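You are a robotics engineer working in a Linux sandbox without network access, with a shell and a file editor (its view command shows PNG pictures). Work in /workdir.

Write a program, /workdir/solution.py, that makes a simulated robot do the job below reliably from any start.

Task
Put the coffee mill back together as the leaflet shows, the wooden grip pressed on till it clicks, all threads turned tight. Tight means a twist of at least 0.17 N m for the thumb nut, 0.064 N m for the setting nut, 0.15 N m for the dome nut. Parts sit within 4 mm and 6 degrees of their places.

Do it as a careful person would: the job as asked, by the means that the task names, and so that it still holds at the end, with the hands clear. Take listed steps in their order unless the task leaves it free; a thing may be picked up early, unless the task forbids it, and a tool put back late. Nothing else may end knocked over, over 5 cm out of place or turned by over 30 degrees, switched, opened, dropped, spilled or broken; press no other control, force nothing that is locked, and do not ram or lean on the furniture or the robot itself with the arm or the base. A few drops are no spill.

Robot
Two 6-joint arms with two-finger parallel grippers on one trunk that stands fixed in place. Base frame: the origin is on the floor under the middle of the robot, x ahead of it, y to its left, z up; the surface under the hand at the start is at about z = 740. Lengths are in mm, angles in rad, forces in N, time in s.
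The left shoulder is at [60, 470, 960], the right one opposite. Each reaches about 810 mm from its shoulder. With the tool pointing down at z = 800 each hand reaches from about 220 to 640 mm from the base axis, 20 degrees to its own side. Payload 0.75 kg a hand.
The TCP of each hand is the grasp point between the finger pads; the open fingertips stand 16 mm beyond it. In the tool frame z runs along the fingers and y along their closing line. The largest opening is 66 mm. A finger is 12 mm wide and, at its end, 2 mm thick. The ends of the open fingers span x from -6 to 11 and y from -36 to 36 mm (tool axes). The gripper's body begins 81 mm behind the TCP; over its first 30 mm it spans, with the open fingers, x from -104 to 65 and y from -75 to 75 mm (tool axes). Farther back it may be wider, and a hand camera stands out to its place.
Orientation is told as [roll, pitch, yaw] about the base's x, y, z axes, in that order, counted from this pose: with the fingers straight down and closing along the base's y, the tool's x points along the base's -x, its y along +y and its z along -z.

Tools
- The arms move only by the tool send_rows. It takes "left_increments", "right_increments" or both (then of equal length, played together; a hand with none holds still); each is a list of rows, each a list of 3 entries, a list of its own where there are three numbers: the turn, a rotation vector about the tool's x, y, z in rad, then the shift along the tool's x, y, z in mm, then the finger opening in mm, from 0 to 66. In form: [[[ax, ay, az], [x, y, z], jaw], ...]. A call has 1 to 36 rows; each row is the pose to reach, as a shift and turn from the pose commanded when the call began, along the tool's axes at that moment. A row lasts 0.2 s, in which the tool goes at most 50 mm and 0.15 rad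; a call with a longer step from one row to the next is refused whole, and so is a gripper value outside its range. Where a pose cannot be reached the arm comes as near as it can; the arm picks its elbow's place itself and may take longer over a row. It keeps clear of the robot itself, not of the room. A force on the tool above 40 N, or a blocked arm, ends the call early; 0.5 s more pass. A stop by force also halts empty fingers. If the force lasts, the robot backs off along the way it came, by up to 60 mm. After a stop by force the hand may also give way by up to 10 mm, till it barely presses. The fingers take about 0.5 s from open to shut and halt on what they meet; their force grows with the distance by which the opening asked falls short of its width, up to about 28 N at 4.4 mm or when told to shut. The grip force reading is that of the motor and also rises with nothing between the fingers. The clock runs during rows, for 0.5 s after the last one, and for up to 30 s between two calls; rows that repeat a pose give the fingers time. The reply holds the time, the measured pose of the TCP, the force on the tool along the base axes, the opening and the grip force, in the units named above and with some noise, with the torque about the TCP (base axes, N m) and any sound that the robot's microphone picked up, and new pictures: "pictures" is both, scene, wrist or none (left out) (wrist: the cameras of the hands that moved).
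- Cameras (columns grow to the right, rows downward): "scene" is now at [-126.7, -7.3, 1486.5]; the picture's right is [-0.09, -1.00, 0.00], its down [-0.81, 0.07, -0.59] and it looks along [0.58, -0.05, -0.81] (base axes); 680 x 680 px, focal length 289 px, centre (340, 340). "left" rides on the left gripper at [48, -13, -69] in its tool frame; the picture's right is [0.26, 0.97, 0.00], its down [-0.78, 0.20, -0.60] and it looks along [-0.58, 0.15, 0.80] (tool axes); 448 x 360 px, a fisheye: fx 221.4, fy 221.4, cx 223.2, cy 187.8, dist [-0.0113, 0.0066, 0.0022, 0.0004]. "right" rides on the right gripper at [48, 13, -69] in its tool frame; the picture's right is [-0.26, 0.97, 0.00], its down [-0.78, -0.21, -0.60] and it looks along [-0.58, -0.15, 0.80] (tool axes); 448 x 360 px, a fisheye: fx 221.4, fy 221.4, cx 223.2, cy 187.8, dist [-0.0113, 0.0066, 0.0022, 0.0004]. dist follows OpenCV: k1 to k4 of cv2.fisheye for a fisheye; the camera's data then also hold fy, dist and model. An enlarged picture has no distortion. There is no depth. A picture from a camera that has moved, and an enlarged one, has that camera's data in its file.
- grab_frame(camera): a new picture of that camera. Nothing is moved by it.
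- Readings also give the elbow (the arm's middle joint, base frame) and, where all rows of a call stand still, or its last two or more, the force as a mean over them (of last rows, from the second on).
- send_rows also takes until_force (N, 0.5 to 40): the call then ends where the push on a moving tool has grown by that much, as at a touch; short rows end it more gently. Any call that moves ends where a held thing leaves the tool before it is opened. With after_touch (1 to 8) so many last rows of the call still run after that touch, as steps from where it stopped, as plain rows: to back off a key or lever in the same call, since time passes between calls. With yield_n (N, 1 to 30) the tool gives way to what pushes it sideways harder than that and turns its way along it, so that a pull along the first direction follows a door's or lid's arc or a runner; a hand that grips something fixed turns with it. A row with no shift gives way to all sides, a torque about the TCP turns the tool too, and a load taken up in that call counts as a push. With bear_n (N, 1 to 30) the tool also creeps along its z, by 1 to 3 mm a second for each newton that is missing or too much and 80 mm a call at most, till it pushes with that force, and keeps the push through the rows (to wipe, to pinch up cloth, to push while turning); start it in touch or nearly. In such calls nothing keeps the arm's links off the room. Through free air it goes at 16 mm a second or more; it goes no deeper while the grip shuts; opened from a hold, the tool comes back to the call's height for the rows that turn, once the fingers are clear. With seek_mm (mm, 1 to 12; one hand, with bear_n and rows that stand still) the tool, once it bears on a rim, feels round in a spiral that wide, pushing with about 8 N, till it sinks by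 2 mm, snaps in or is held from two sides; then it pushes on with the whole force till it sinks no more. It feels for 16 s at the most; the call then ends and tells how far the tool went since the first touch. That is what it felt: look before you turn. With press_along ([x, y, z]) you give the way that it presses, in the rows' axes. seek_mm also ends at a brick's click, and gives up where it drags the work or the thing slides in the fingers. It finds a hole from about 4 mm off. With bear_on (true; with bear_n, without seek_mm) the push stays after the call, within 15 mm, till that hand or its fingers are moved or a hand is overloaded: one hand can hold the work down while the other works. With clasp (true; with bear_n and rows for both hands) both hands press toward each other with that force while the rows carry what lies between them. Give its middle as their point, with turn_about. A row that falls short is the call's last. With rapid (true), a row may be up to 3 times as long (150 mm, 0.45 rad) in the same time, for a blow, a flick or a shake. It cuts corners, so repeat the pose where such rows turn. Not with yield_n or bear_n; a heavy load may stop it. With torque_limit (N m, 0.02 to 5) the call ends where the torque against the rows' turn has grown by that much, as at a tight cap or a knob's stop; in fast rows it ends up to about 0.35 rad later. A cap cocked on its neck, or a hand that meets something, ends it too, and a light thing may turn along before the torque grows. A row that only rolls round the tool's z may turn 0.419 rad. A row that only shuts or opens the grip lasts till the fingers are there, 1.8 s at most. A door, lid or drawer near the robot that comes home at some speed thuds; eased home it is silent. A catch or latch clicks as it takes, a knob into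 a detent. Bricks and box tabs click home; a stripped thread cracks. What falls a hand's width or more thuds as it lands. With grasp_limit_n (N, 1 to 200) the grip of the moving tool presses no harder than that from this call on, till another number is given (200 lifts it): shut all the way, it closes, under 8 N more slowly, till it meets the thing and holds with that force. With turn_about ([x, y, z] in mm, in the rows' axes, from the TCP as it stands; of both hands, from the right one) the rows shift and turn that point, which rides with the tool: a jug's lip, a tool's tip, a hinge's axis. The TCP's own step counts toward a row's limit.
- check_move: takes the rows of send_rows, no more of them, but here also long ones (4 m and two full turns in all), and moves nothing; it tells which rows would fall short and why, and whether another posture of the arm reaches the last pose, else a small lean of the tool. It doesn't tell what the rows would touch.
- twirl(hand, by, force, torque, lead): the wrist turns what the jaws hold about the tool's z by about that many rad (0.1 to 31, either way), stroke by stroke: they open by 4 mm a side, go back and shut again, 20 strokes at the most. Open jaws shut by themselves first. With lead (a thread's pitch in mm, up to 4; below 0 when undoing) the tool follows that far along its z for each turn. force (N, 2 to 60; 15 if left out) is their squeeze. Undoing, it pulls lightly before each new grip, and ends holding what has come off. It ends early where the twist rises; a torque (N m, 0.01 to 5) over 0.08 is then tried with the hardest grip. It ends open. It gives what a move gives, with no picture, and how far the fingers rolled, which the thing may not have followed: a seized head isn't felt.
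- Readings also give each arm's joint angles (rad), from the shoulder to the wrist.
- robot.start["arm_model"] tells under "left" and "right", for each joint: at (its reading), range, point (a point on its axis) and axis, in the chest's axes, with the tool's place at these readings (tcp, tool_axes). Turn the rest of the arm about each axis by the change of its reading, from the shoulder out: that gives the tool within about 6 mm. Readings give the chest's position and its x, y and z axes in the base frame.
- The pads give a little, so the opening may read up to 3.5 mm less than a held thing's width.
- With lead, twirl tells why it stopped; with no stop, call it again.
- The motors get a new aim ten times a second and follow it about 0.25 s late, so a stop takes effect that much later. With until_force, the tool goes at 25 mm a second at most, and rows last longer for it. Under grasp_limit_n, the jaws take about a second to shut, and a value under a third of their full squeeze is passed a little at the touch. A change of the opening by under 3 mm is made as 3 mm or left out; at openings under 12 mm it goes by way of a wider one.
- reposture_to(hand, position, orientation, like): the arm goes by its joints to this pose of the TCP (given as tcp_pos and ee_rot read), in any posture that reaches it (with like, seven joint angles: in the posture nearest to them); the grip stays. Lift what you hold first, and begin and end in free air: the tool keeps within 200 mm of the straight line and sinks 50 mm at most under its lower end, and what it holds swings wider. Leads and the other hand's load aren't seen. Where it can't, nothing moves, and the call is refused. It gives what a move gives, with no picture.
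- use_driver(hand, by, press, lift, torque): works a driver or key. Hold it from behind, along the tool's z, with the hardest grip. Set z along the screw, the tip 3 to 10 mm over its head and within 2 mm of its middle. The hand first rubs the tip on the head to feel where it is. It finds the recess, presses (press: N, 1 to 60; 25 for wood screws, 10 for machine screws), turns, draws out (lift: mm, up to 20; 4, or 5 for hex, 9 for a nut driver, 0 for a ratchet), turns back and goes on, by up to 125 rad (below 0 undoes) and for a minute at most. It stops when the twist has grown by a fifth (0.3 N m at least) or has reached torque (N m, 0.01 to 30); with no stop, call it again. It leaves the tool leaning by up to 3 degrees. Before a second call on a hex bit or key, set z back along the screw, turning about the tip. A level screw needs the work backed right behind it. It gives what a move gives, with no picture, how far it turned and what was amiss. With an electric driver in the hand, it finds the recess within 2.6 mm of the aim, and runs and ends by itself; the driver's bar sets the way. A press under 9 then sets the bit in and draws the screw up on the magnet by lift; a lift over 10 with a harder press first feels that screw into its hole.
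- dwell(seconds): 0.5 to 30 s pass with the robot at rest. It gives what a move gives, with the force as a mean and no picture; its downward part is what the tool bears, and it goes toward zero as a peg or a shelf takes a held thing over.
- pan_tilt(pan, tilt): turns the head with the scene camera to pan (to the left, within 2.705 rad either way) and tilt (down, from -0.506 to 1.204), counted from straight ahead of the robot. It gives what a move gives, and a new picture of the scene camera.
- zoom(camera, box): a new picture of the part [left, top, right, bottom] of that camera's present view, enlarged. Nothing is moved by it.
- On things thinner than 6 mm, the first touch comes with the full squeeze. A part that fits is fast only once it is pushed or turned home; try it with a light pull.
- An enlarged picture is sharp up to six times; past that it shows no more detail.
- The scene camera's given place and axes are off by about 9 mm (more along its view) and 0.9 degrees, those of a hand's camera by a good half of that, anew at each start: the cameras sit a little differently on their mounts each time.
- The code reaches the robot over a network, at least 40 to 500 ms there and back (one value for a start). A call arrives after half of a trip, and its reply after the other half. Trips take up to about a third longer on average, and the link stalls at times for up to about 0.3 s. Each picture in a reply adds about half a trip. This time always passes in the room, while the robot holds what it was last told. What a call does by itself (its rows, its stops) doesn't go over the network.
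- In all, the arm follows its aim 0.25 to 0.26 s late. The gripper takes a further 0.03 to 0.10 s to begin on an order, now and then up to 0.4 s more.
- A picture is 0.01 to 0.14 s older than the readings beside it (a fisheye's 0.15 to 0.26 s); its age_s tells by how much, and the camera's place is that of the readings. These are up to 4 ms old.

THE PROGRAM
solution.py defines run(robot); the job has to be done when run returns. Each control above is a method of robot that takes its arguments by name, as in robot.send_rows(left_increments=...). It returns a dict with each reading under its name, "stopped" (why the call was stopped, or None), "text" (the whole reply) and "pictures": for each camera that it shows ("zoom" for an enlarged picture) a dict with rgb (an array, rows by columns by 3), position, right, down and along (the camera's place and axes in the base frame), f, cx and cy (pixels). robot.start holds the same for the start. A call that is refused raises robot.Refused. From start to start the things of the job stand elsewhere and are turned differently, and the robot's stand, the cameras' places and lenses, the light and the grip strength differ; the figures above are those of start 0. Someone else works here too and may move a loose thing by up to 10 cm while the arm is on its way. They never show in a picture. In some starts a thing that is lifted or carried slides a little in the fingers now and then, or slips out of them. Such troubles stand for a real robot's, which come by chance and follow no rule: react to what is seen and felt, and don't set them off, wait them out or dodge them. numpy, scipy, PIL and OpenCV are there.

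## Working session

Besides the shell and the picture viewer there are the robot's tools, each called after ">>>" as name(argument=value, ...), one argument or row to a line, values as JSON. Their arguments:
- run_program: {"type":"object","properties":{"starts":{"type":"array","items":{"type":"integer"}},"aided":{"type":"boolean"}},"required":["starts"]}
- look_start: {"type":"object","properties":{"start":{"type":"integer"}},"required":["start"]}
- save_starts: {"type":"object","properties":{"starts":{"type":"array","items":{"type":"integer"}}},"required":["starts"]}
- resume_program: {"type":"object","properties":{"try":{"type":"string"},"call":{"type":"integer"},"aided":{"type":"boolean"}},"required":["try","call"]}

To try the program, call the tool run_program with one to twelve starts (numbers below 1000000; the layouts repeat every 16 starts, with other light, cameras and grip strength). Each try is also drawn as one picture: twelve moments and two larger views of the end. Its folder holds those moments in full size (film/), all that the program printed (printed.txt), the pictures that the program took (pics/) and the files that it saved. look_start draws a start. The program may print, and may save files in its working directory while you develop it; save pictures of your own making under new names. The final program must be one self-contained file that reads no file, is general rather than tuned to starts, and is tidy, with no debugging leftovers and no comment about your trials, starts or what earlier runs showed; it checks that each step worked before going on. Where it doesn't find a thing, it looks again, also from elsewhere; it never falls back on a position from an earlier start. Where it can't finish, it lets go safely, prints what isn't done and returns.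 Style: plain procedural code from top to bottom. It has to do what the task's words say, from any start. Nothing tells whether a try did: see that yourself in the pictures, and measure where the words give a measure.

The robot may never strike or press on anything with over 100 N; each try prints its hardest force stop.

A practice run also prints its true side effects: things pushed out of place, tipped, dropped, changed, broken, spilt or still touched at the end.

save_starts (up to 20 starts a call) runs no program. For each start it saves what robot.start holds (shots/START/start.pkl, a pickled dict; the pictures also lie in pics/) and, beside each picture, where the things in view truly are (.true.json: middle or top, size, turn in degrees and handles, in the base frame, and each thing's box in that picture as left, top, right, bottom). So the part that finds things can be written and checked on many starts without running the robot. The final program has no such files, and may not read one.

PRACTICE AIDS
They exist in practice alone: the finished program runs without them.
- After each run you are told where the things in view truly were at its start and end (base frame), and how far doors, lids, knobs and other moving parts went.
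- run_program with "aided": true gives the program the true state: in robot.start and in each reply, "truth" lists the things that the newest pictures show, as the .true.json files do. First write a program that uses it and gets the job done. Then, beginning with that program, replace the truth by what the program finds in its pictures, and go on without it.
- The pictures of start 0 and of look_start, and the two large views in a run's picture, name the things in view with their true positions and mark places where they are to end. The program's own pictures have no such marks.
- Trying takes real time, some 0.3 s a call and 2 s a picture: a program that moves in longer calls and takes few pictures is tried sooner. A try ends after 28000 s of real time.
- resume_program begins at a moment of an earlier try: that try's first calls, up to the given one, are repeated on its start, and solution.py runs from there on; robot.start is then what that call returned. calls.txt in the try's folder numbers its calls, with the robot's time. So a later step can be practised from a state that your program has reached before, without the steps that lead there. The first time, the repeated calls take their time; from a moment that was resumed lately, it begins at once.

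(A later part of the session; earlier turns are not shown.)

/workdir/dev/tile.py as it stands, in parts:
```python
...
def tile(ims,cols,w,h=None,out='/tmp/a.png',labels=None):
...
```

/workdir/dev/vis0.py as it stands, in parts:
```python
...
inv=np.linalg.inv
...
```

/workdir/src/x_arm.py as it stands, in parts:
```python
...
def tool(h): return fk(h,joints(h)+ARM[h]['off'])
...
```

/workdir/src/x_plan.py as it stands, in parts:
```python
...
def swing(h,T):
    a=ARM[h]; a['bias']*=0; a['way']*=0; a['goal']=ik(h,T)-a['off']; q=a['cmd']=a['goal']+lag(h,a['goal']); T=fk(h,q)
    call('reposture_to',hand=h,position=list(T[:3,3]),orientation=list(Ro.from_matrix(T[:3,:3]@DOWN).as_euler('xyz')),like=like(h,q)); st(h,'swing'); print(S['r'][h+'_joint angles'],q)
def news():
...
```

```bash
cd /workdir && sed -n '/^def main/,$p' runs/012_start0/solution.py; for s in 0 1 2 3 4; do cut -c1-150 runs/012_start$s/printed.txt | head -9; done; sed -n '/^def main/,$p' runs/014_start9/solution.py; cut -c1-150 runs/014_start9/printed.txt | head -30;  sed -n '/^def main/,$p' runs/015_start9/solution.py; cut -c1-150 runs/015_start9/printed.txt | head
```

```text
def main():
    park('left'); park('right'); rng=np.random.default_rng(1); LAG.clear(); BAND[:]=0
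    for h,s in(('left',1),('right',-1)):
        for T in(aim([270,0,960],-60*s),aim([450,200*s,940],0),aim([640,130*s,960],-20*s,45)):
            move(h,T,straight=False); q0=ARM[h]['goal'].copy()
            for i in range(7):
                d=rng.choice([-1,1],6)*rng.uniform(.03,.05,6)*[1,1.3,1,1,1,1]
                move(h,fk(h,q0-d*[1,.5,.5,1,1,1]+ARM[h]['off']),straight=False); move(h,fk(h,q0+d*[0,.5,.5,0,0,0]+ARM[h]['off']),[8,30][i%2],straight=False)
                if i<2:
                    for k in range(3): play(h,[ARM[h]['goal']+np.sign(d)*.002*i])
        park(h)
def main():
    park('left'); park('right'); call('pan_tilt',pan=-0.06,tilt=0.87)
    h,G,w,E=bring('case',flat(262,0,740,np.pi/2),70); st(h); truth('case'); T=fk(h,ARM[h]['goal']+ARM[h]['off'])
    rebase(h); move(h,up(T,20),10); st(h); truth('case'); rebase(h); print(ARM[h]['bias']*1000)
    move(h,up(frame([40,0,0])@E@G,70),15); st(h); rebase(h); move(h,up(E@G,50),10); rebase(h); move(h,up(E@G,20),10); rebase(h); print(ARM[h]['bias']*1000);truth('case')
    move(h,up(E@G,-12),5); st(h); truth('case'); release(h,w,90); truth('case'); over(h,aim([300,-330,1000],0))
    C=truth()['case']; print('call',len(LOG))
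    h,G,w,E=bring('board',C@SEAT['board'],70); truth('board')
    T=hover(h,'board',G,E,60); print('call',len(LOG)); rebase(h)
    move(h,up(T,48),3); st(h,'down'); truth('board'); see('b',C[:3,3]+[0,0,100],60)
    if tool(h)[2,3]-T[2,3]>54: seek(h); truth('board','case')
    see('b',C[:3,3]+[0,0,100],60); see('rest',[643,123,740],30)
== case right 107 az84/t50 az-180/t50
trim (0, array([ 0.1,  0. , -0.6, -0.2,  0.1, -0. ]))
at (0, array([-0.3,  1.1, -0.6,  0.2, -0. ,  0.2]))
w 7.6
 [590.  -50.3 839.4] err [ -5.1  -2.7 -30.6] F [11.8, 6.2, -11.1] w 7.6
  T mill case [640.0, -51.0, 819.0] yaw -6.0 tilt 3 [742.0, 895.0]
STOP stopped in row 9 (right hand): the arm was blocked; the commanded pose is now the measured one
 [587.5 -52.6 841.9] err [0. 0. 0.] F [1.5, 1.1, -2.3] w 7.6
  T mill case [637.0, -53.0, 819.0] yaw -6.0 tilt 5 [740.0, 899.0]
[ 0.  25.8 11.5 -5.   0.8  0. ]
 [309.1 -55.5 886.4] err [  0.6  -2.9 -13.5] F [8.0, 8.2, -7.2] w 7.6
[-2.9  8.4 14.4 15.2  7.7 -7.5]
  T mill case [260.0, 1.0, 836.0] yaw 90.0 tilt 2 [762.0, 910.0]
 [268.5 -51.7 829.2] err [ 0.   1.4 11. ] F [-2.0, -3.7, 9.8] w 8.0
  T mill case [260.0, 2.0, 812.0] yaw 90.0 tilt 0 [740.0, 884.0]
open [272.4 -47.4 832.1] err [3.9 4.4 2.8] F [1.0, 0.9, -2.2] w 17.9
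  T mill case [265.0, 4.0, 812.0] yaw 91.0 tilt 0 [740.0, 884.0]
call 35
== board left 82 az10/t35 az-89/t35
trim (0, array([-0.6,  0.3, -5. ,  0.2,  0.4,  0.2]))
at (0, array([-0.3, -0.3,  0.1,  0. , -0. , -0. ]))
w 39.9
  T top board [640.0, 122.0, 788.0] yaw 10.0 tilt 1 [783.0, 794.0]
  T top board [264.0, 3.0, 911.0] yaw -89.0 tilt 0 [907.0, 916.0]
held off [0.7 0.5 0. ]
trim (6, array([-0.1, -0.4, -4. ,  0.2,  0. , -0.1]))
  T top board [264.0, 4.0, 887.0] yaw -90.0 tilt 0 [882.0, 891.0]
call 59
down [307.9   8.  896.8] err [ 1.2 -1.1  3.6] F [-0.1, 0.0, 1.4] w 39.9
  T top board [266.0, 3.0, 879.0] yaw -89.0 tilt 0 [875.0, 884.0]
def main():
    h='left'; T=tool(h); lower(h,up(T,-51),51); truth('board'); release(h,41.6,70); truth('board','case'); away(h)
    put('ring',20,drop=4.5); put('spindle',30); put('hopper',6); put('bridge',56); away('right'); see('x',[265,0,850],50)
  z38 [308.6   7.2 888.7] err [ 0.7 -0.8  4.9] F [0.4, 2.3, 8.5] w 39.9
  z26 [310.1   4.1 887.1] err [ 2.2 -3.9 16.1] F [-2.8, 7.9, 18.1] w 39.9
  z13 [312.2   0.4 885.3] err [ 4.2 -7.6 27. ] F [-3.6, 9.7, 24.8] w 40.3
  z0 [308.5   5.9 843. ] err [ 0.6 -2.1  1.5] F [0.9, -1.8, 2.4] w 39.9
  T top board [266.0, 3.0, 839.0] yaw -89.0 tilt 8 [824.0, 853.0]
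  T mill case [267.0, 3.0, 812.0] yaw 91.0 tilt 0 [740.0, 884.0]
  T top board [266.0, 3.0, 829.0] yaw -89.0 tilt 0 [825.0, 833.0]
== ring right 94 az-216/t-24 az1/t-24
trim (0, array([-0.4,  0.5,  0. ,  0.1, -0.2,  0.1]))
at (0, array([-0.3,  0.4, -0.3,  0.2, -0.1, -0.2]))
```

```bash
mkdir -p /workdir/src/old && cd /workdir && git init -q . 2>/dev/null; cat > src/1_shapes.py <<'E'
"""Puts the coffee mill together as its leaflet shows.

The parts are found by fitting the edges of their shapes to the pictures. The same fits tell how the cameras sit and
how far the joints are off their readings. Lengths are in mm; a pose is a 4 x 4 matrix in the base frame.
"""
import cv2
import numpy as np
from numpy.linalg import inv, norm
from scipy import sparse
from scipy.optimize import least_squares
from scipy.spatial import ConvexHull, cKDTree
from scipy.spatial.transform import Rotation

TABLE = 740.0


# ---------------------------------------------------------------- poses

def turn(vector):
    return cv2.Rodrigues(np.array(vector, float))[0]


def frame(place=(0, 0, 0), axes=np.eye(3)):
    pose = np.eye(4)
    pose[:3, :3] = axes
    pose[:3, 3] = place
    return pose


def flat(x=0, y=0, z=0, yaw=0):
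    """A level pose; yaw is in degrees."""
    return frame([x, y, z], turn([0, 0, np.radians(yaw)]))


def apply(pose, points):
    return np.asarray(points, float) @ pose[:3, :3].T + pose[:3, 3]


def unit(vectors):
    return vectors / (norm(vectors, axis=-1, keepdims=True) + 1e-12)


def raised(pose, height):
    return frame([0, 0, height]) @ pose


def nudged(pose, change):
    """The pose shifted by change[:3] and turned about its own origin by change[3:], both along the base axes."""
    return frame(pose[:3, 3] + change[:3], turn(change[3:]) @ pose[:3, :3])


def change_to(goal, pose):
    return np.r_[goal[:3, 3] - pose[:3, 3], Rotation.from_matrix(goal[:3, :3] @ pose[:3, :3].T).as_rotvec()]


def yaw_of(pose):
    return np.degrees(np.arctan2(pose[1, 0], pose[0, 0]))


def tilt_of(pose):
    return np.degrees(np.arccos(np.clip(pose[2, 2], -1, 1)))


def aligned(pose, axis=(0, 0, 1)):
    """The pose turned the shortest way till its z lies along the axis."""
    across = np.cross(pose[:3, 2], axis)
    return nudged(pose, np.r_[0, 0, 0, unit(across) * np.arctan2(norm(across), pose[:3, 2] @ axis)])


def grid(*ranges):
    return np.array(np.meshgrid(*ranges, indexing='ij'), float).reshape(len(ranges), -1).T


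def span(reach, step):
    return np.arange(-int(reach / step), int(reach / step) + 1) * step


# ---------------------------------------------------------------- shapes

def lathe(profile, sides=32, at=(0, 0)):
    """Corners and triangles of the solid that a list of (radius, height) sweeps."""
    angles = 2 * np.pi * np.arange(sides) / sides
    corners = [(at[0] + r * np.cos(a), at[1] + r * np.sin(a), z) for r, z in profile for a in angles]
    faces = []
    for i in range(len(profile) - 1):
        for j in range(sides):
            a, b = i * sides + j, i * sides + (j + 1) % sides
            if profile[i][0]:
                faces.append((a, b, b + sides))
            if profile[i + 1][0]:
                faces.append((a, b + sides, a + sides))
    return np.array(corners), np.array(faces)


def hull(corners):
    corners = np.array(corners, float)
    shell = ConvexHull(corners)
    faces = shell.simplices.copy()
    a, b, c = corners[faces.T]
    inward = (np.cross(b - a, c - a) * shell.equations[:, :3]).sum(1) < 0
    faces[inward] = faces[inward, ::-1]
    return corners, faces


def box(x0, x1, y0, y1, z0, z1):
    return hull(grid((x0, x1), (y0, y1), (z0, z1)))


def tube(outer, inner, height):
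    return lathe([(inner, 0), (outer, 0), (outer, height), (inner, height), (inner, 0)])


def prism(radius, height, sides):
    return lathe([(0, 0), (radius, 0), (radius, height), (0, height)], sides)


def hole(radius, height, y=0):
    return lathe([(radius + .05, height + .02), (radius, height + .02), (radius, height - 1)], 32, (0, y))


def case_solids():
    solids = [box(-64.3, 64.3, -64.3, 64.3, .5, 8.3), box(-17.3, 17.3, -42.5, 42.5, 60.5, 66.9),
              box(-56.8, -48.9, -42.5, 42.5, 45.8, 83.9), box(48.9, 56.8, -42.5, 42.5, 8.7, 83.9)]
    for side in (-1, 1):
        solids += [box(-56.8, 56.8, side * 42.5, side * 56.8, 8.7, 83.9),
                   box(-56.8, 48.9, side * 30.2, side * 42.5, 8.7, 45.8),
                   lathe([(2.8, 83.9), (2.8, 142.3), (2, 143.3), (0, 143.3)], 12, (0, side * 50))]
    return solids


def tray_solids():
    corners, faces = lathe([(3, 45.5), (3, 54), (7.8, 55.5), (7.8, 59.6), (4, 62.6), (0, 62.6)], 16)
    return [box(-45.5, -38.7, -28.7, 28.7, 0, 33.3), box(-38.7, 61.4, 24.6, 28.4, 0, 31.3),
            box(-38.7, 61.4, -28.4, -24.6, 0, 31.3), box(57.6, 61.4, -24.6, 24.6, 0, 31.3),
            box(-38.7, 57.6, -24.6, 24.6, 0, 3.7), (corners[:, ::-1] * [-1, 1, 1] + [0, 0, 17.7], faces)]


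def mesh(solids, only_edges=None):
    """Joins solids, and lists the edges between faces that aren't in one plane."""
    starts = np.cumsum([0] + [len(corners) for corners, _ in solids])
    corners = np.vstack([corners for corners, _ in solids])
    faces = np.vstack([faces + start for (_, faces), start in zip(solids, starts)])
    a, b, c = corners[faces.T]
    normals = unit(np.cross(b - a, c - a))
    left_of = {(face[i], face[i - 2]): k for k, face in enumerate(faces.tolist()) for i in range(3)}
    edges = np.array([(i, j, k, left_of[j, i]) for (i, j), k in left_of.items()
                      if i < j and (j, i) in left_of and (not only_edges or (i, j) in only_edges)])
    bend = (normals[edges[:, 2]] * normals[edges[:, 3]]).sum(1)
    return dict(corners=corners, faces=faces, normals=normals, edges=edges[bend < .9999], sharp=bend[bend < .9999] < .6)


def fingertip(side):
    """The forked end of a finger, whose pad lies at y = 0 of the tool."""
    inner = [(9, 0, 15.7), (-1.3, 0, 15.7), (-20.2, 5.2, -36), (-10, 5.2, -36), (1.5, 2, -4.6), (12.3, 5.2, -36),
             (25.4, 5.2, -36)]
    outer = [(9, 1.1, 15.7), (-1.3, 1.1, 15.7), (-20.7, 24.4, -36), (-10, 24.4, -36), (1.5, 9, -4.6),
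             (12.3, 25.1, -36), (18.4, 25.1, -36)]
    faces = [(0, 4, 1), (1, 4, 3), (1, 3, 2), (0, 5, 4), (0, 6, 5)]
    faces += [(a + 7, c + 7, b + 7) for a, b, c in faces]
    for a in range(7):
        faces += [(a, (a + 1) % 7, (a + 1) % 7 + 7), (a, (a + 1) % 7 + 7, a + 7)]
    solid = np.array(inner + outer) * [1, side, 1], np.array(faces)[:, ::-side]
    return mesh([solid], [(0, 1), (1, 2), (3, 4), (4, 5), (0, 6), (7, 13), (8, 9), (7, 8)])


def finger_slices(sections, side=1):
    """Convex pieces of a finger, between cross sections given as (z, x from, x to, y from, y to)."""
    return [np.vstack([grid(s[1:3], s[3:], s[:1]) for s in pair]) * [1, side, 1]
            for pair in zip(sections, sections[1:])]


# Each part stands on z = 0 of its own frame. The case's front faces -x and its studs lie on the y axis.
SHAPES = {
    'case': mesh(case_solids()),
    'board': mesh([box(-62, 62, -62, 62, 0, 7.4), hole(20.9, 7.4), hole(3.9, 7.4, 50), hole(3.9, 7.4, -50)]),
    'tray': mesh(tray_solids()),
    'hopper': mesh([lathe([(27.3, 0), (30.4, 0), (30.4, 7), (43.1, 31.7), (39.9, 31.7), (27.3, 7), (27.3, 0)], 48)]),
    'ring': mesh([lathe([(15.3, 0), (20.1, 0), (20.1, 19.7), (26, 19.7), (26, 24.7), (15.3, 24.7), (15.3, 0)], 40)]),
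    'bridge': mesh([box(-9, 9, -61, 61, 0, 5.8), hole(4.5, 5.8), hole(3.75, 5.8, 50), hole(3.75, 5.8, -50)]),
    'crank': mesh([tube(9.6, 4.2, 13.8), box(-5.4, 5.4, -75, -8, 0, 5.3),
                   lathe([(0, 0), (7.9, 0), (7.9, 5.3), (3.2, 5.3), (3.2, 21), (0, 21)], 20, (0, -80.2))]),
    'spindle': mesh([lathe([(0, 0), (14, 0), (14, 7), (7.1, 28), (3.9, 28), (3.9, 111.7), (3, 113), (0, 113)], 24)]),
    'setting': mesh([prism(17, 9.9, 10), hole(4.3, 9.9)]),
    'thumb': mesh([prism(12.5, 12.9, 12), hole(3.3, 12.9)]),
    'dome': mesh([prism(12.6, 11, 8), lathe([(9.55, 11.02), (9.5, 11.02), (8.9, 13.9), (7.3, 16.4), (4.7, 18.2),
                                             (2.5, 19), (0, 19.3)], 24)]),
    'grip': mesh([lathe([(0, 0), (8.9, 0), (8.9, 20.9), (12.6, 21.9), (14.1, 23.2), (13.8, 31.7), (13, 33.5),
                         (11, 35.3), (0, 37)])]),
    'spacer': mesh([tube(8, 4.5, 11.9)]),
    'collar': mesh([tube(9, 4.4, 8)]),
    'rest': mesh([box(-42.4, 42.4, 21, 29, 0, 9.5), box(-42.4, 42.4, -29, -21, 0, 9.5),
                  box(-5.8, 5.8, -21, 21, 0, 3.5)]),
}
FINGERTIPS = {side: fingertip(side) for side in (1, -1)}
FINGER_OUTLINE = [(17, -3, 11, -1, 3), (-27, -19, 24, 3, 23), (-50, -28, 35, 5, 31), (-80, -28, 32, 6, 33)]
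FINGERS = {side: mesh([hull(piece) for piece in finger_slices(FINGER_OUTLINE, side)]) for side in (1, -1)}


E
cat > src/2_vision.py <<'E'
# ---------------------------------------------------------------- edges in pictures

def piece(pose, shapes=(), spread=(0, 0, 0, 0, 0, 0)):
    """Something rigid for fit() to move: shapes is a list of (mesh, pose in the piece), spread is in mm and degrees."""
    return dict(pose=pose, guess=pose, shapes=list(shapes), spread=np.r_[spread[:3], np.radians(spread[3:])] + 1e-6,
                score=0.0, seen=0)


def camera_of(picture):
    axes = np.array([picture['right'], picture['down'], picture['along']]).T
    return frame(picture['position'], Rotation.from_matrix(axes).as_matrix())


def view_of(picture, rig, mount, screens=()):
    """A picture with its gradients. The camera sits at mount on the piece rig; screens on the rig block the sight."""
    smooth = cv2.GaussianBlur(picture['rgb'].astype(np.float32), (0, 0), .9)
    level = cv2.blur(cv2.blur(smooth, (21, 21)), (21, 21)) + 25
    return dict(rgb=picture['rgb'], f=picture['f'], centre=np.array([picture['cx'], picture['cy']]) - .5,
                dist=picture.get('dist'), size=np.array(picture['rgb'].shape[1::-1]), rig=rig, mount=mount,
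                screens=screens, dx=cv2.Sobel(smooth, cv2.CV_32F, 1, 0, scale=1 / 8) / level,
                dy=cv2.Sobel(smooth, cv2.CV_32F, 0, 1, scale=1 / 8) / level)


def eye(view):
    return view['rig']['pose'] @ view['mount']


def pixel(view, points):
    """Where points, given in the camera's frame, show in the picture."""
    if view['dist'] is None:
        return view['f'] * points[..., :2] / np.maximum(points[..., 2:], 1e-3) + view['centre']
    radius = np.hypot(points[..., 0], points[..., 1]) + 1e-9
    angle = np.arctan2(radius, points[..., 2])
    bent = angle * np.polyval([*view['dist'][::-1], 1], angle * angle)
    return view['f'] * (bent / radius)[..., None] * points[..., :2] + view['centre']


def in_picture(view, points):
    at = pixel(view, points)
    return (at > 4).all(-1) & (at < view['size'] - 5).all(-1) & (unit(points)[..., 2] > .5)


def outline(view, pieces, spacing=4, crop=True):
    """For each piece the points on its visible edges and the edges' directions there, in the camera's frame."""
    to_camera = inv(eye(view))
    fronts, points, ways, owners = [], [], [], []
    for number, thing in enumerate([*pieces, piece(view['rig']['pose'], view['screens'])]):
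        for shape, offset in thing['shapes']:
            pose = to_camera @ thing['pose'] @ offset
            corners, edges = apply(pose, shape['corners']), shape['edges']
            facing = ((shape['normals'] @ pose[:3, :3].T) * corners[shape['faces'][:, 0]]).sum(1) < 0
            fronts.append(corners[shape['faces'][facing]])
            if thing['spread'].max() < 1e-3:
                continue
            one, other = facing[edges[:, 2]], facing[edges[:, 3]]
            a, b = corners[edges[(one != other) | (shape['sharp'] & one), :2].T]
            lengths = norm(unit(a) - unit(b), axis=1) * view['f']
            ends = np.r_[0, np.cumsum(lengths)]
            along = np.arange(spacing / 2, ends[-1], spacing)
            i = np.searchsorted(ends, along) - 1
            points.append(a[i] + ((along - ends[i]) / lengths[i])[:, None] * (b - a)[i])
            ways.append(unit(b - a)[i])
            owners.append(np.full(len(i), number))
    points, ways, owners = np.vstack(points), np.vstack(ways), np.concatenate(owners)
    shown = in_picture(view, points) | (not crop)
    rays = unit(points)
    ahead = (points - .7 * rays).astype(np.float32)
    for triangles in fronts:
        triangles = triangles[np.abs(np.linalg.det(triangles)) > 1e-3]
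        if len(triangles):
            cone = unit(triangles.reshape(-1, 3))
            near = np.flatnonzero(shown & (rays @ cone.mean(0) >= (cone @ cone.mean(0)).min()))
            a, b, c = ahead[near] @ np.ascontiguousarray(inv(triangles).T, np.float32)
            shown[near[((a > 0) & (b > 0) & (c > 0) & (a + b + c > 1)).any(1)]] = False
    return [(points[shown & (owners == n)], ways[shown & (owners == n)]) for n in range(len(pieces))]


def edge_normals(view, points, ways):
    return unit(pixel(view, points + .01 * ways) - pixel(view, points))[:, ::-1] * [1, -1]


def nearby_edges(view, at, normals, reach):
    """Distances to the three strongest edges that cross each normal, and their weights."""
    steps = np.arange(-reach - 1, reach + 1.01, .5)
    tangents = normals[:, ::-1] * [1, -1]
    across = along = 0
    for aside in (-1.5, 0, 1.5):
        spots = ((at + aside * tangents)[:, None] + steps[:, None] * normals[:, None]).astype(np.float32)
        dx, dy = (cv2.remap(view[key], spots, None, cv2.INTER_CUBIC) / 3 for key in ('dx', 'dy'))
        across = across + dx * normals[:, None, :1] + dy * normals[:, None, 1:]
        along = along + dx * tangents[:, None, :1] + dy * tangents[:, None, 1:]
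    across, along = norm(across, axis=2), norm(along, axis=2)[:, 1:-1]
    before, here, after = across[:, :-2], across[:, 1:-1], across[:, 2:]
    weights = ((here > before) & (here >= after)) * here ** 2 / (here ** 2 + .04 ** 2 + 4 * along ** 2)
    distances = steps[1:-1] + .25 * (before - after) / np.minimum(before - 2 * here + after, -1e-9)
    best = np.argsort(-weights, axis=1)[:, :3]
    weights = np.take_along_axis(weights, best, 1)
    return np.take_along_axis(distances, best, 1) * (weights > .12), weights * (weights > .12)


def fit(views, pieces, reaches=(5, 3, 2)):
    """Moves the pieces and the cameras' rigs till the edges lie on those in the pictures, and scores each piece."""
    movers = list({id(thing): thing for thing in [*pieces, *(view['rig'] for view in views)]}.values())
    columns = {id(thing): np.arange(6 * i, 6 * i + 6) for i, thing in enumerate(movers)}
    stiffness = np.concatenate([thing['spread'] for thing in movers]) ** -2.0
    for reach in reaches:
        blocks = []
        for view in views:
            camera = eye(view)
            for thing, (points, ways) in zip(pieces, outline(view, pieces)):
                if len(points):
                    at, normals, world = pixel(view, points), edge_normals(view, points, ways), apply(camera, points)
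                    slope = np.stack([((pixel(view, points + .01 * axis) - at) * normals).sum(1) / .01
                                      for axis in camera[:3, :3]], 1)
                    slopes = np.hstack([slope, np.cross(world - thing['pose'][:3, 3], slope),
                                        -slope, -np.cross(world - view['rig']['pose'][:3, 3], slope)])
                    where = np.tile(np.r_[columns[id(thing)], columns[id(view['rig'])]], (len(points), 1))
                    found = nearby_edges(view, at, normals, reach * max(1, (view['f'] / 400) ** .5))
                    blocks.append((slopes, where, *found))
        if not blocks:
            return
        slopes, where, distances, weights = map(np.vstack, zip(*blocks))
        jacobian = sparse.csr_matrix((slopes.ravel(), where.ravel(), 12 * np.arange(len(slopes) + 1)),
                                     (len(slopes), len(stiffness)))
        strayed = np.concatenate([change_to(thing['pose'], thing['guess']) for thing in movers])
        step = np.zeros(len(stiffness))
        for blur in np.geomspace(max(reach / 2, .7), max(reach / 6, .5), 6):
            belief = weights * np.exp(-.5 * ((distances - (jacobian @ step)[:, None]) / blur) ** 2)
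            belief *= .25 / blur ** 2 / (belief.sum(1, keepdims=True) + .15)
            normal = (jacobian.T @ jacobian.multiply(belief.sum(1)[:, None])).toarray() + np.diag(stiffness)
            step = np.linalg.solve(normal, jacobian.T @ (belief * distances).sum(1) - stiffness * strayed)
        met = ((np.abs(distances - (jacobian @ step)[:, None]) < 1) & (weights > 0)).any(1)
        for thing in movers:
            own = (where[:, ::6] == columns[id(thing)][0]).any(1)
            thing['pose'] = nudged(thing['pose'], step[columns[id(thing)]])
            thing['seen'], thing['score'] = own.sum(), met[own].sum() / (own.sum() + 5)


def edge_maps(view, blur):
    """How much each pixel looks like an edge of each of eight directions, compared with its surroundings."""
    if view.get('blur') != blur:
        xx, xy, yy = ((view[a] * view[b]).sum(2) for a, b in (('dx', 'dx'), ('dx', 'dy'), ('dy', 'dy')))
        maps = []
        for angle in np.arange(8) * np.pi / 8:
            c, s = float(np.cos(angle)), float(np.sin(angle))
            share = np.square((xx * c * c + 2 * xy * c * s + yy * s * s) / (xx + yy + 1e-9))
            fine = cv2.GaussianBlur(share * share * (xx + yy) / (xx + yy + .04 ** 2), (0, 0), blur)
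            maps.append(np.pad((fine - cv2.blur(fine, (21, 21)))[1:-1, 1:-1], 1))
        view['maps'], view['blur'] = np.stack(maps), blur
    return view['maps']


def agreement(view, points, ways, shifts, turns=None, blur=1.5):
    """How well the edges match the picture after each shift (and turn); the poorer ones are given up early."""
    scores, alive = np.zeros(len(shifts)), np.arange(len(shifts))
    if len(points) < 8:
        return scores
    order = np.resize(np.random.default_rng(0).permutation(len(points)), 300)
    normals = edge_normals(view, points, ways)
    direction = np.round(np.arctan2(normals[:, 1], normals[:, 0]) * 8 / np.pi).astype(int) % 8
    for some in np.split(order, [16, 70]):
        moved = points[some] if turns is None else points[some] @ turns[alive]
        at = np.clip(pixel(view, moved + shifts[alive, None]) + .5, 0, view['size'] - 1).astype(int)
        scores[alive] += edge_maps(view, blur)[direction[some], at[..., 1], at[..., 0]].sum(1) / len(order)
        alive = alive[np.argsort(-scores[alive])[:len(alive) // 10 + 30]]
    return scores


def slide(view, thing, others, shifts, turns=((0, 0, 0),)):
    """Gives the piece the best of the shifts and turns (degrees), as a start for fit()."""
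    start, tries = thing['pose'], []
    for angles in np.radians(turns):
        thing['pose'] = nudged(start, np.r_[0, 0, 0, angles])
        scores = agreement(view, *outline(view, [thing, *others], 5)[0], shifts @ eye(view)[:3, :3])
        tries.append((scores.max(), np.r_[shifts[scores.argmax()], angles]))
    score, change = max(tries, key=lambda entry: entry[0])
    thing['pose'] = nudged(start, change) if score > 0 else start


def swivel(view, pieces):
    """Turns the view's rig about the camera till the pieces roughly match the picture."""
    points, ways = map(np.vstack, zip(*outline(view, pieces, 5)))
    turns = Rotation.from_rotvec(np.radians(grid(span(10, .7), span(10, .7), span(7, 1.75)))).as_matrix()
    best = turns[agreement(view, points, ways, np.zeros((len(turns), 3)), turns).argmax()]
    view['rig']['pose'] = eye(view) @ frame(axes=best) @ inv(view['mount'])


def tint(view, shape, pose):
    """The colour inside the shape's outline beside that of the picture: log red/green, blue/green and brightness."""
    mask = np.zeros(view['rgb'].shape[:2], np.uint8)
    for triangle in np.round(pixel(view, apply(inv(eye(view)) @ pose, shape['corners']))[shape['faces']]):
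        cv2.fillConvexPoly(mask, triangle.astype(np.int32), 1)
    inside = view['rgb'][cv2.erode(mask, None) > 0]
    if not len(inside):
        return np.full(3, 9.0)
    mix = np.array([[1, -1, 0], [0, -1, 1], [1 / 3, 1 / 3, 1 / 3]]).T
    around = view['rgb'][::8, ::8].reshape(-1, 3)
    return np.median(np.log(inside + 8.0) @ mix, 0) - np.median(np.log(around + 8.0) @ mix, 0)


E
cat > dev/lib.py <<'E'
import glob,pickle,time,sys
for _f in sorted(glob.glob('/workdir/src/[0-8]_*.py')): exec(compile(open(_f).read(),_f,'exec'))
np.set_printoptions(precision=2,suppress=True,linewidth=200)
NAMES={'mill case':'case','grounds tray':'tray','top board':'board','burr ring':'ring','burr spindle':'spindle','red hopper':'hopper','iron bridge':'bridge','white spacer':'spacer','mill crank':'crank','brass collar':'collar','thumb nut':'thumb','setting nut':'setting','dome nut':'dome','wooden grip':'grip'}
def from_truth(truth):
    B={}
    for t in truth:
        if t['name'] not in NAMES: continue
        k=NAMES[t['name']]; T=flat(*t['centre'][:2],t['foot_top_z'][0],t['yaw']+90)
        if k=='crank': T=T@flat(0,39,0)
        B[k+' 2' if k in B else k]=T
    return B
def drawn(view,pieces,scale=1,gamma=.7):
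    im=cv2.resize((255*(view['rgb'][:,:,::-1]/255.)**gamma).astype('uint8'),None,fx=scale,fy=scale,interpolation=cv2.INTER_CUBIC)
    for i,(P,_) in enumerate(outline(view,pieces,4)):
        for u in (pixel(view,P)+.5)*scale-.5: im[int(round(u[1])),int(round(u[0]))]=[(0,255,0),(255,255,0),(255,0,255),(0,255,255)][i%4]
    return im
E
cat > dev/t1.py <<'E'
from lib import *
R={}
for s in [0,1,2,3,4,6,10,13]:
    S_,L=pickle.load(open(f'../runs/007_start{s}/data.pkl','rb')); B=from_truth(S_[0]['truth'])
    rig=piece(camera_of(S_[0]['pic']),spread=(8,8,8,1,1,1))
    V=[view_of(x['pic'],rig,inv(rig['pose'])@camera_of(x['pic'])) for x in S_ if x['tag']=='tile']
    P={n:piece(T,[(SHAPES[n.split()[0]],np.eye(4))],(1,1,0,0,0,1)) for n,T in B.items()}
    t=time.time(); pts,ways=map(np.vstack,zip(*outline(V[1],list(P.values()),5))); sh=grid(span(40,1),span(40,1),[0]); sc=agreement(V[1],pts,ways,sh@eye(V[1])[:3,:3]); rig['pose']=frame(-sh[sc.argmax()])@rig['pose']
    fit(V,list(P.values()),(6,4,3,2)); print(s,time.time()-t,change_to(rig['pose'],rig['guess'])*[1,1,1,57,57,57])
    for n,p in P.items():
        v=min(V,key=lambda v:norm(pixel(v,apply(inv(eye(v)),p['pose'][:3,3]))-340))
        R.setdefault(n.split()[0],[]).append(np.r_[tint(v,p['shapes'][0][0],p['pose']),p['score']])
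for k,r in R.items(): print(k,np.mean(r,0),np.std(r,0),np.min(r,0)[3].round(2))
E
cd dev && python3 t1.py
```

```text
0 0.34250736236572266 [-3.17 -1.1   1.84 -0.8   0.77 -0.59]
1 0.294907808303833 [ 2.13  3.76 15.74 -0.05  0.59  0.21]
2 0.2814803123474121 [-0.22  3.42 -1.16  0.56  0.53  0.44]
3 0.3071887493133545 [ 2.83  7.    2.59 -0.49  0.54 -0.62]
4 0.2978200912475586 [ 15.1   -6.97 -12.84  -0.18   0.39   0.37]
6 0.305431604385376 [13.81 -0.07  5.46  0.32 -0.15 -0.48]
10 0.3021271228790283 [-11.17   0.26   0.61  -1.04   0.09  -0.23]
13 0.2984175682067871 [-5.96 -3.97  4.74  0.3  -0.09  0.38]
case [ 0.2  -0.19 -0.66  0.84] [0.01 0.02 0.06 0.02] 0.82
tray [ 0.06 -0.24 -0.12  0.92] [0.01 0.01 0.07 0.02] 0.88
board [ 0.13 -0.02 -0.02  0.95] [0.01 0.01 0.03 0.03] 0.89
ring [-0.21  0.29 -0.26  0.95] [0.01 0.02 0.06 0.01] 0.92
spindle [-0.04  0.02 -0.44  0.8 ] [0.01 0.02 0.03 0.2 ] 0.27
hopper [ 0.87  0.11 -0.72  0.9 ] [0.02 0.01 0.05 0.02] 0.86
bridge [-0.25  0.33 -0.21  0.94] [0.01 0.02 0.07 0.03] 0.89
spacer [-0.17  0.12  0.1   0.88] [0.01 0.02 0.07 0.02] 0.83
crank [-0.25  0.33  0.47  0.82] [0.01 0.02 0.06 0.04] 0.74
collar [-0.   -0.55 -0.    0.87] [0.02 0.03 0.16 0.03] 0.82
thumb [-0.02 -0.53  0.17  0.74] [0.01 0.03 0.12 0.03] 0.69
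setting [-0.23  0.31 -0.25  0.92] [0.01 0.02 0.05 0.03] 0.87
dome [-0.17  0.21 -0.2   0.84] [0.01 0.01 0.08 0.04] 0.78
grip [ 0.04 -0.24  0.12  0.83] [0.01 0.02 0.05 0.03] 0.77
```

```bash
cd /workdir && cat > src/3_find.py <<'E'
# ---------------------------------------------------------------- finding the parts

THINGS = {}  # name: pose; a name's first word is its kind
TINTS = {'case': (.2, -.19), 'board': (.13, -.02), 'tray': (.06, -.24), 'hopper': (.87, .11), 'ring': (-.21, .29),
         'bridge': (-.25, .33), 'crank': (-.25, .33), 'spindle': (-.04, .02), 'setting': (-.23, .31),
         'thumb': (-.02, -.53), 'dome': (-.17, .21), 'grip': (.04, -.24), 'spacer': (-.17, .12), 'collar': (0, -.55)}
SYMMETRY = {'case': 1, 'tray': 1, 'crank': 1, 'board': 2, 'bridge': 2}  # all other parts are round
FLATS = {'thumb': 12, 'setting': 10, 'dome': 8}


def kind_of(name):
    return name.split()[0]


def surface_dots(kind, spacing=4):
    shape = SHAPES[kind]
    dots = [shape['corners']]
    for a, b, c in shape['corners'][shape['faces']]:
        count = int(1.5 * norm([a - b, b - c, c - a], axis=1).max() / spacing) + 1
        i, j = np.tril_indices(count + 1)
        dots.append(a + np.outer(i, b - a) / count + np.outer(j, c - b) / count)
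    dots = np.vstack(dots)
    if kind == 'board':
        dots = dots[norm(dots[:, :2], axis=1) > 20]
    return dots[np.unique(np.round(dots / spacing), axis=0, return_index=True)[1]]


DOTS = {kind: surface_dots(kind) for kind in SHAPES}


def dots_of(name, pose=None):
    return apply(THINGS[name] if pose is None else pose, DOTS[kind_of(name)])


def part(name, spread=(0, 0, 0, 0, 0, 0), pose=None):
    return piece(THINGS[name] if pose is None else pose, [(SHAPES[kind_of(name)], np.eye(4))], spread)


def bystanders(place, *apart_from):
    """The known things near a place, as pieces that only block the sight."""
    return [part(name) for name, pose in THINGS.items()
            if name not in apart_from and norm(pose[:2, 3] - place[:2]) < 190]


def standing(name, height=TABLE, yaw=0, reach=180):
    """Upright poses of a part over the origin, in all directions that look different."""
    kind = kind_of(name)
    yaws = span(min(reach, 180 / SYMMETRY[kind]), 4) if kind in SYMMETRY else [0]
    return [flat(0, 0, height, yaw + more) for more in yaws]


def search(views, name, stances, around=(465, -80), reach=(260, 480)):
    """Looks for a part in any of the stances all over an area. Gives a score from 0 to 1 and the best pose."""
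    kind = kind_of(name)
    size = np.ptp(DOTS[kind], axis=0)
    step = 3 if size[0] > 60 else 2
    places = grid(around[0] + span(reach[0], step), around[1] + span(reach[1], step), [0])
    for other, pose in THINGS.items():
        if other != name and kind_of(other) != 'rest' and abs(pose[2, 3] - stances[0][2, 3]) < 5:
            places = places[norm(places[:, :2] - pose[:2, 3], axis=1) > 14]
    hits = []
    for view in views:
        middles = apply(inv(eye(view)), places + apply(stances[0], [0, 0, size[2] / 2]))
        spots, middles = places[in_picture(view, middles)], middles[in_picture(view, middles)]
        if len(spots) and kind != 'spindle':
            colour = np.log(cv2.blur(view['rgb'], (3, 3)) + np.float32(8))
            colour = colour[..., ::2] - colour[..., 1:2]
            colour -= np.median(colour[::8, ::8], (0, 1))
            alike = norm(colour - np.float32(TINTS[kind]), axis=2) < .6 * norm(TINTS[kind])
            width = int(size[0] * view['f'] / np.median(middles[:, 2])) + 1
            at = pixel(view, middles).astype(int)
            spots = spots[cv2.blur(alike.astype(np.float32), (width, width))[at[:, 1], at[:, 0]] > .12]
        if not len(spots):
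            continue
        middle = np.median(spots, 0)
        for stance in stances:
            trial = part(name, (1, 1, 0, 0, 0, 0), frame(middle) @ stance)
            scores = agreement(view, *outline(view, [trial], 3, False)[0], (spots - middle) @ eye(view)[:3, :3])
            for _ in range(3):
                best = scores.argmax()
                hits.append((scores[best], frame(spots[best]) @ stance, view))
                scores[norm(spots - spots[best], axis=1) < 6] = -1
    results = [(0, None)]
    for _, pose, view in sorted(hits, key=lambda hit: -hit[0])[:5]:
        trial = part(name, (3, 3, 0, 0, 0, 4), pose)
        fit([view], [trial, *bystanders(pose[:3, 3], name)], (3, 2))
        unlike = norm(tint(view, SHAPES[kind], trial['pose']) - TINTS[kind])
        results.append((trial['score'] - max(0, unlike - .1), trial['pose']))
    return max(results, key=lambda result: result[0])


E
python3 - <<'E'
s=open('/workdir/src/2_vision.py').read()
s=s.replace('''log red/green, blue/green and brightness."""''','''the logs of red/green and blue/green."""''').replace("np.full(3, 9.0)","np.full(2, 9.0)").replace("[[1, -1, 0], [0, -1, 1], [1 / 3, 1 / 3, 1 / 3]]","[[1, -1, 0], [0, -1, 1]]")
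open('/workdir/src/2_vision.py','w').write(s)
E
cat > dev/t2.py <<'E'
from lib import *
R={}
for s in [0,1,2,3,4,6,10,13]:
    S_,L=pickle.load(open(f'../runs/007_start{s}/data.pkl','rb')); B=from_truth(S_[0]['truth']); THINGS.clear()
    rig=piece(camera_of(S_[0]['pic'])); t=time.time()
    V=[view_of(x['pic'],rig,inv(rig['pose'])@camera_of(x['pic'])) for x in S_ if x['tag']=='tile']
    for n in [*TINTS,'thumb 2','thumb 3','collar 2','dome 2','spindle 2','grip 2','setting 2','spacer 2']:
        sc,T=search(V,n,standing(n,TABLE+10*(n in('board','bridge','crank')),reach=48))
        if n in B:
            THINGS[n]=T; e=min(norm(T[:2,3]-B[k][:2,3]) for k in B if kind_of(k)==kind_of(n)); print(n[:4],f'{sc:.2f}/{e:.0f}',end=' ')
        else: print(f'[{sc:.2f}]',end='')
    print(round(time.time()-t,1))
E
cd dev && python3 t2.py
```

```text
case 0.65/27 boar 0.68/31 tray 0.75/26 hopp 0.84/28 ring 0.94/25 brid 0.95/23 cran 0.86/23 spin 0.77/24 sett 0.89/32 thum 0.77/26 dome 0.75/26 grip 0.84/27 spac 0.85/30 coll 0.88/25 thum 0.72/24 [0.36][0.45][0.63][0.53][0.43][0.45][0.59]6.0
case 0.65/6 boar 0.91/8 tray 0.87/5 hopp 0.88/5 ring 0.94/4 brid 0.90/4 cran 0.80/4 spin 0.84/5 sett 0.88/8 thum 0.76/8 dome 0.83/5 grip 0.71/5 spac 0.83/7 coll 0.88/4 thum 0.70/7 [0.41][0.28][0.59][0.37][0.41][0.37][0.43]5.7
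case 0.65/23 boar 0.74/21 tray 0.72/18 hopp 0.65/26 ring 0.91/24 brid 0.89/21 cran 0.82/20 spin 0.87/24 sett 0.91/20 thum 0.72/18 dome 0.84/21 grip 0.81/27 spac 0.87/20 coll 0.85/24 thum 0.70/17 [0.42][0.32][0.41][0.51][0.45][0.52][0.67]5.8
case 0.76/12 boar 0.77/12 tray 0.69/9 hopp 0.87/12 ring 0.92/11 brid 0.96/9 cran 0.83/8 spin 0.82/10 sett 0.92/11 thum 0.79/12 dome 0.85/11 grip 0.82/11 spac 0.85/10 coll 0.88/9 thum 0.77/9 [0.45][0.46][0.25][0.51][0.44][0.42][0.48]6.2
case 0.58/8 boar 0.55/12 tray 0.78/10 hopp 0.69/6 ring 0.75/5 brid 0.84/1 cran 0.82/2 spin 0.79/4 sett 0.90/12 thum 0.79/14 dome 0.78/6 grip 0.79/8 spac 0.88/11 coll 0.87/2 thum 0.76/14 [0.31][0.63][0.47][0.46][0.45][0.24][0.44]5.8
case 0.69/22 boar 0.81/25 tray 0.87/22 hopp 0.92/21 ring 0.95/20 brid 0.87/19 cran 0.71/18 spin 0.81/18 sett 0.87/25 thum 0.76/25 dome 0.84/17 grip 0.79/19 spac 0.83/23 coll 0.87/18 thum 0.68/21 [0.41][0.33][0.55][0.44][0.47][0.44][0.49]6.1
case 0.60/17 boar 0.87/23 tray 0.91/20 hopp 0.89/19 ring 0.90/20 brid 0.93/19 cran 0.85/19 spin 0.62/18 sett 0.88/24 thum 0.71/24 dome 0.77/20 grip 0.83/20 spac 0.82/22 coll 0.85/20 thum 0.71/22 [0.40][0.32][0.56][0.60][0.46][0.28][0.50]6.5
case 0.75/4 boar 0.87/6 tray 0.88/5 hopp 0.91/4 ring 0.93/4 brid 0.93/3 cran 0.82/2 spin 0.80/3 sett 0.86/6 thum 0.73/5 dome 0.79/3 grip 0.84/4 spac 0.82/6 coll 0.88/4 thum 0.69/6 [0.47][0.50][0.52][0.50][0.47][0.32][0.38]6.7
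```

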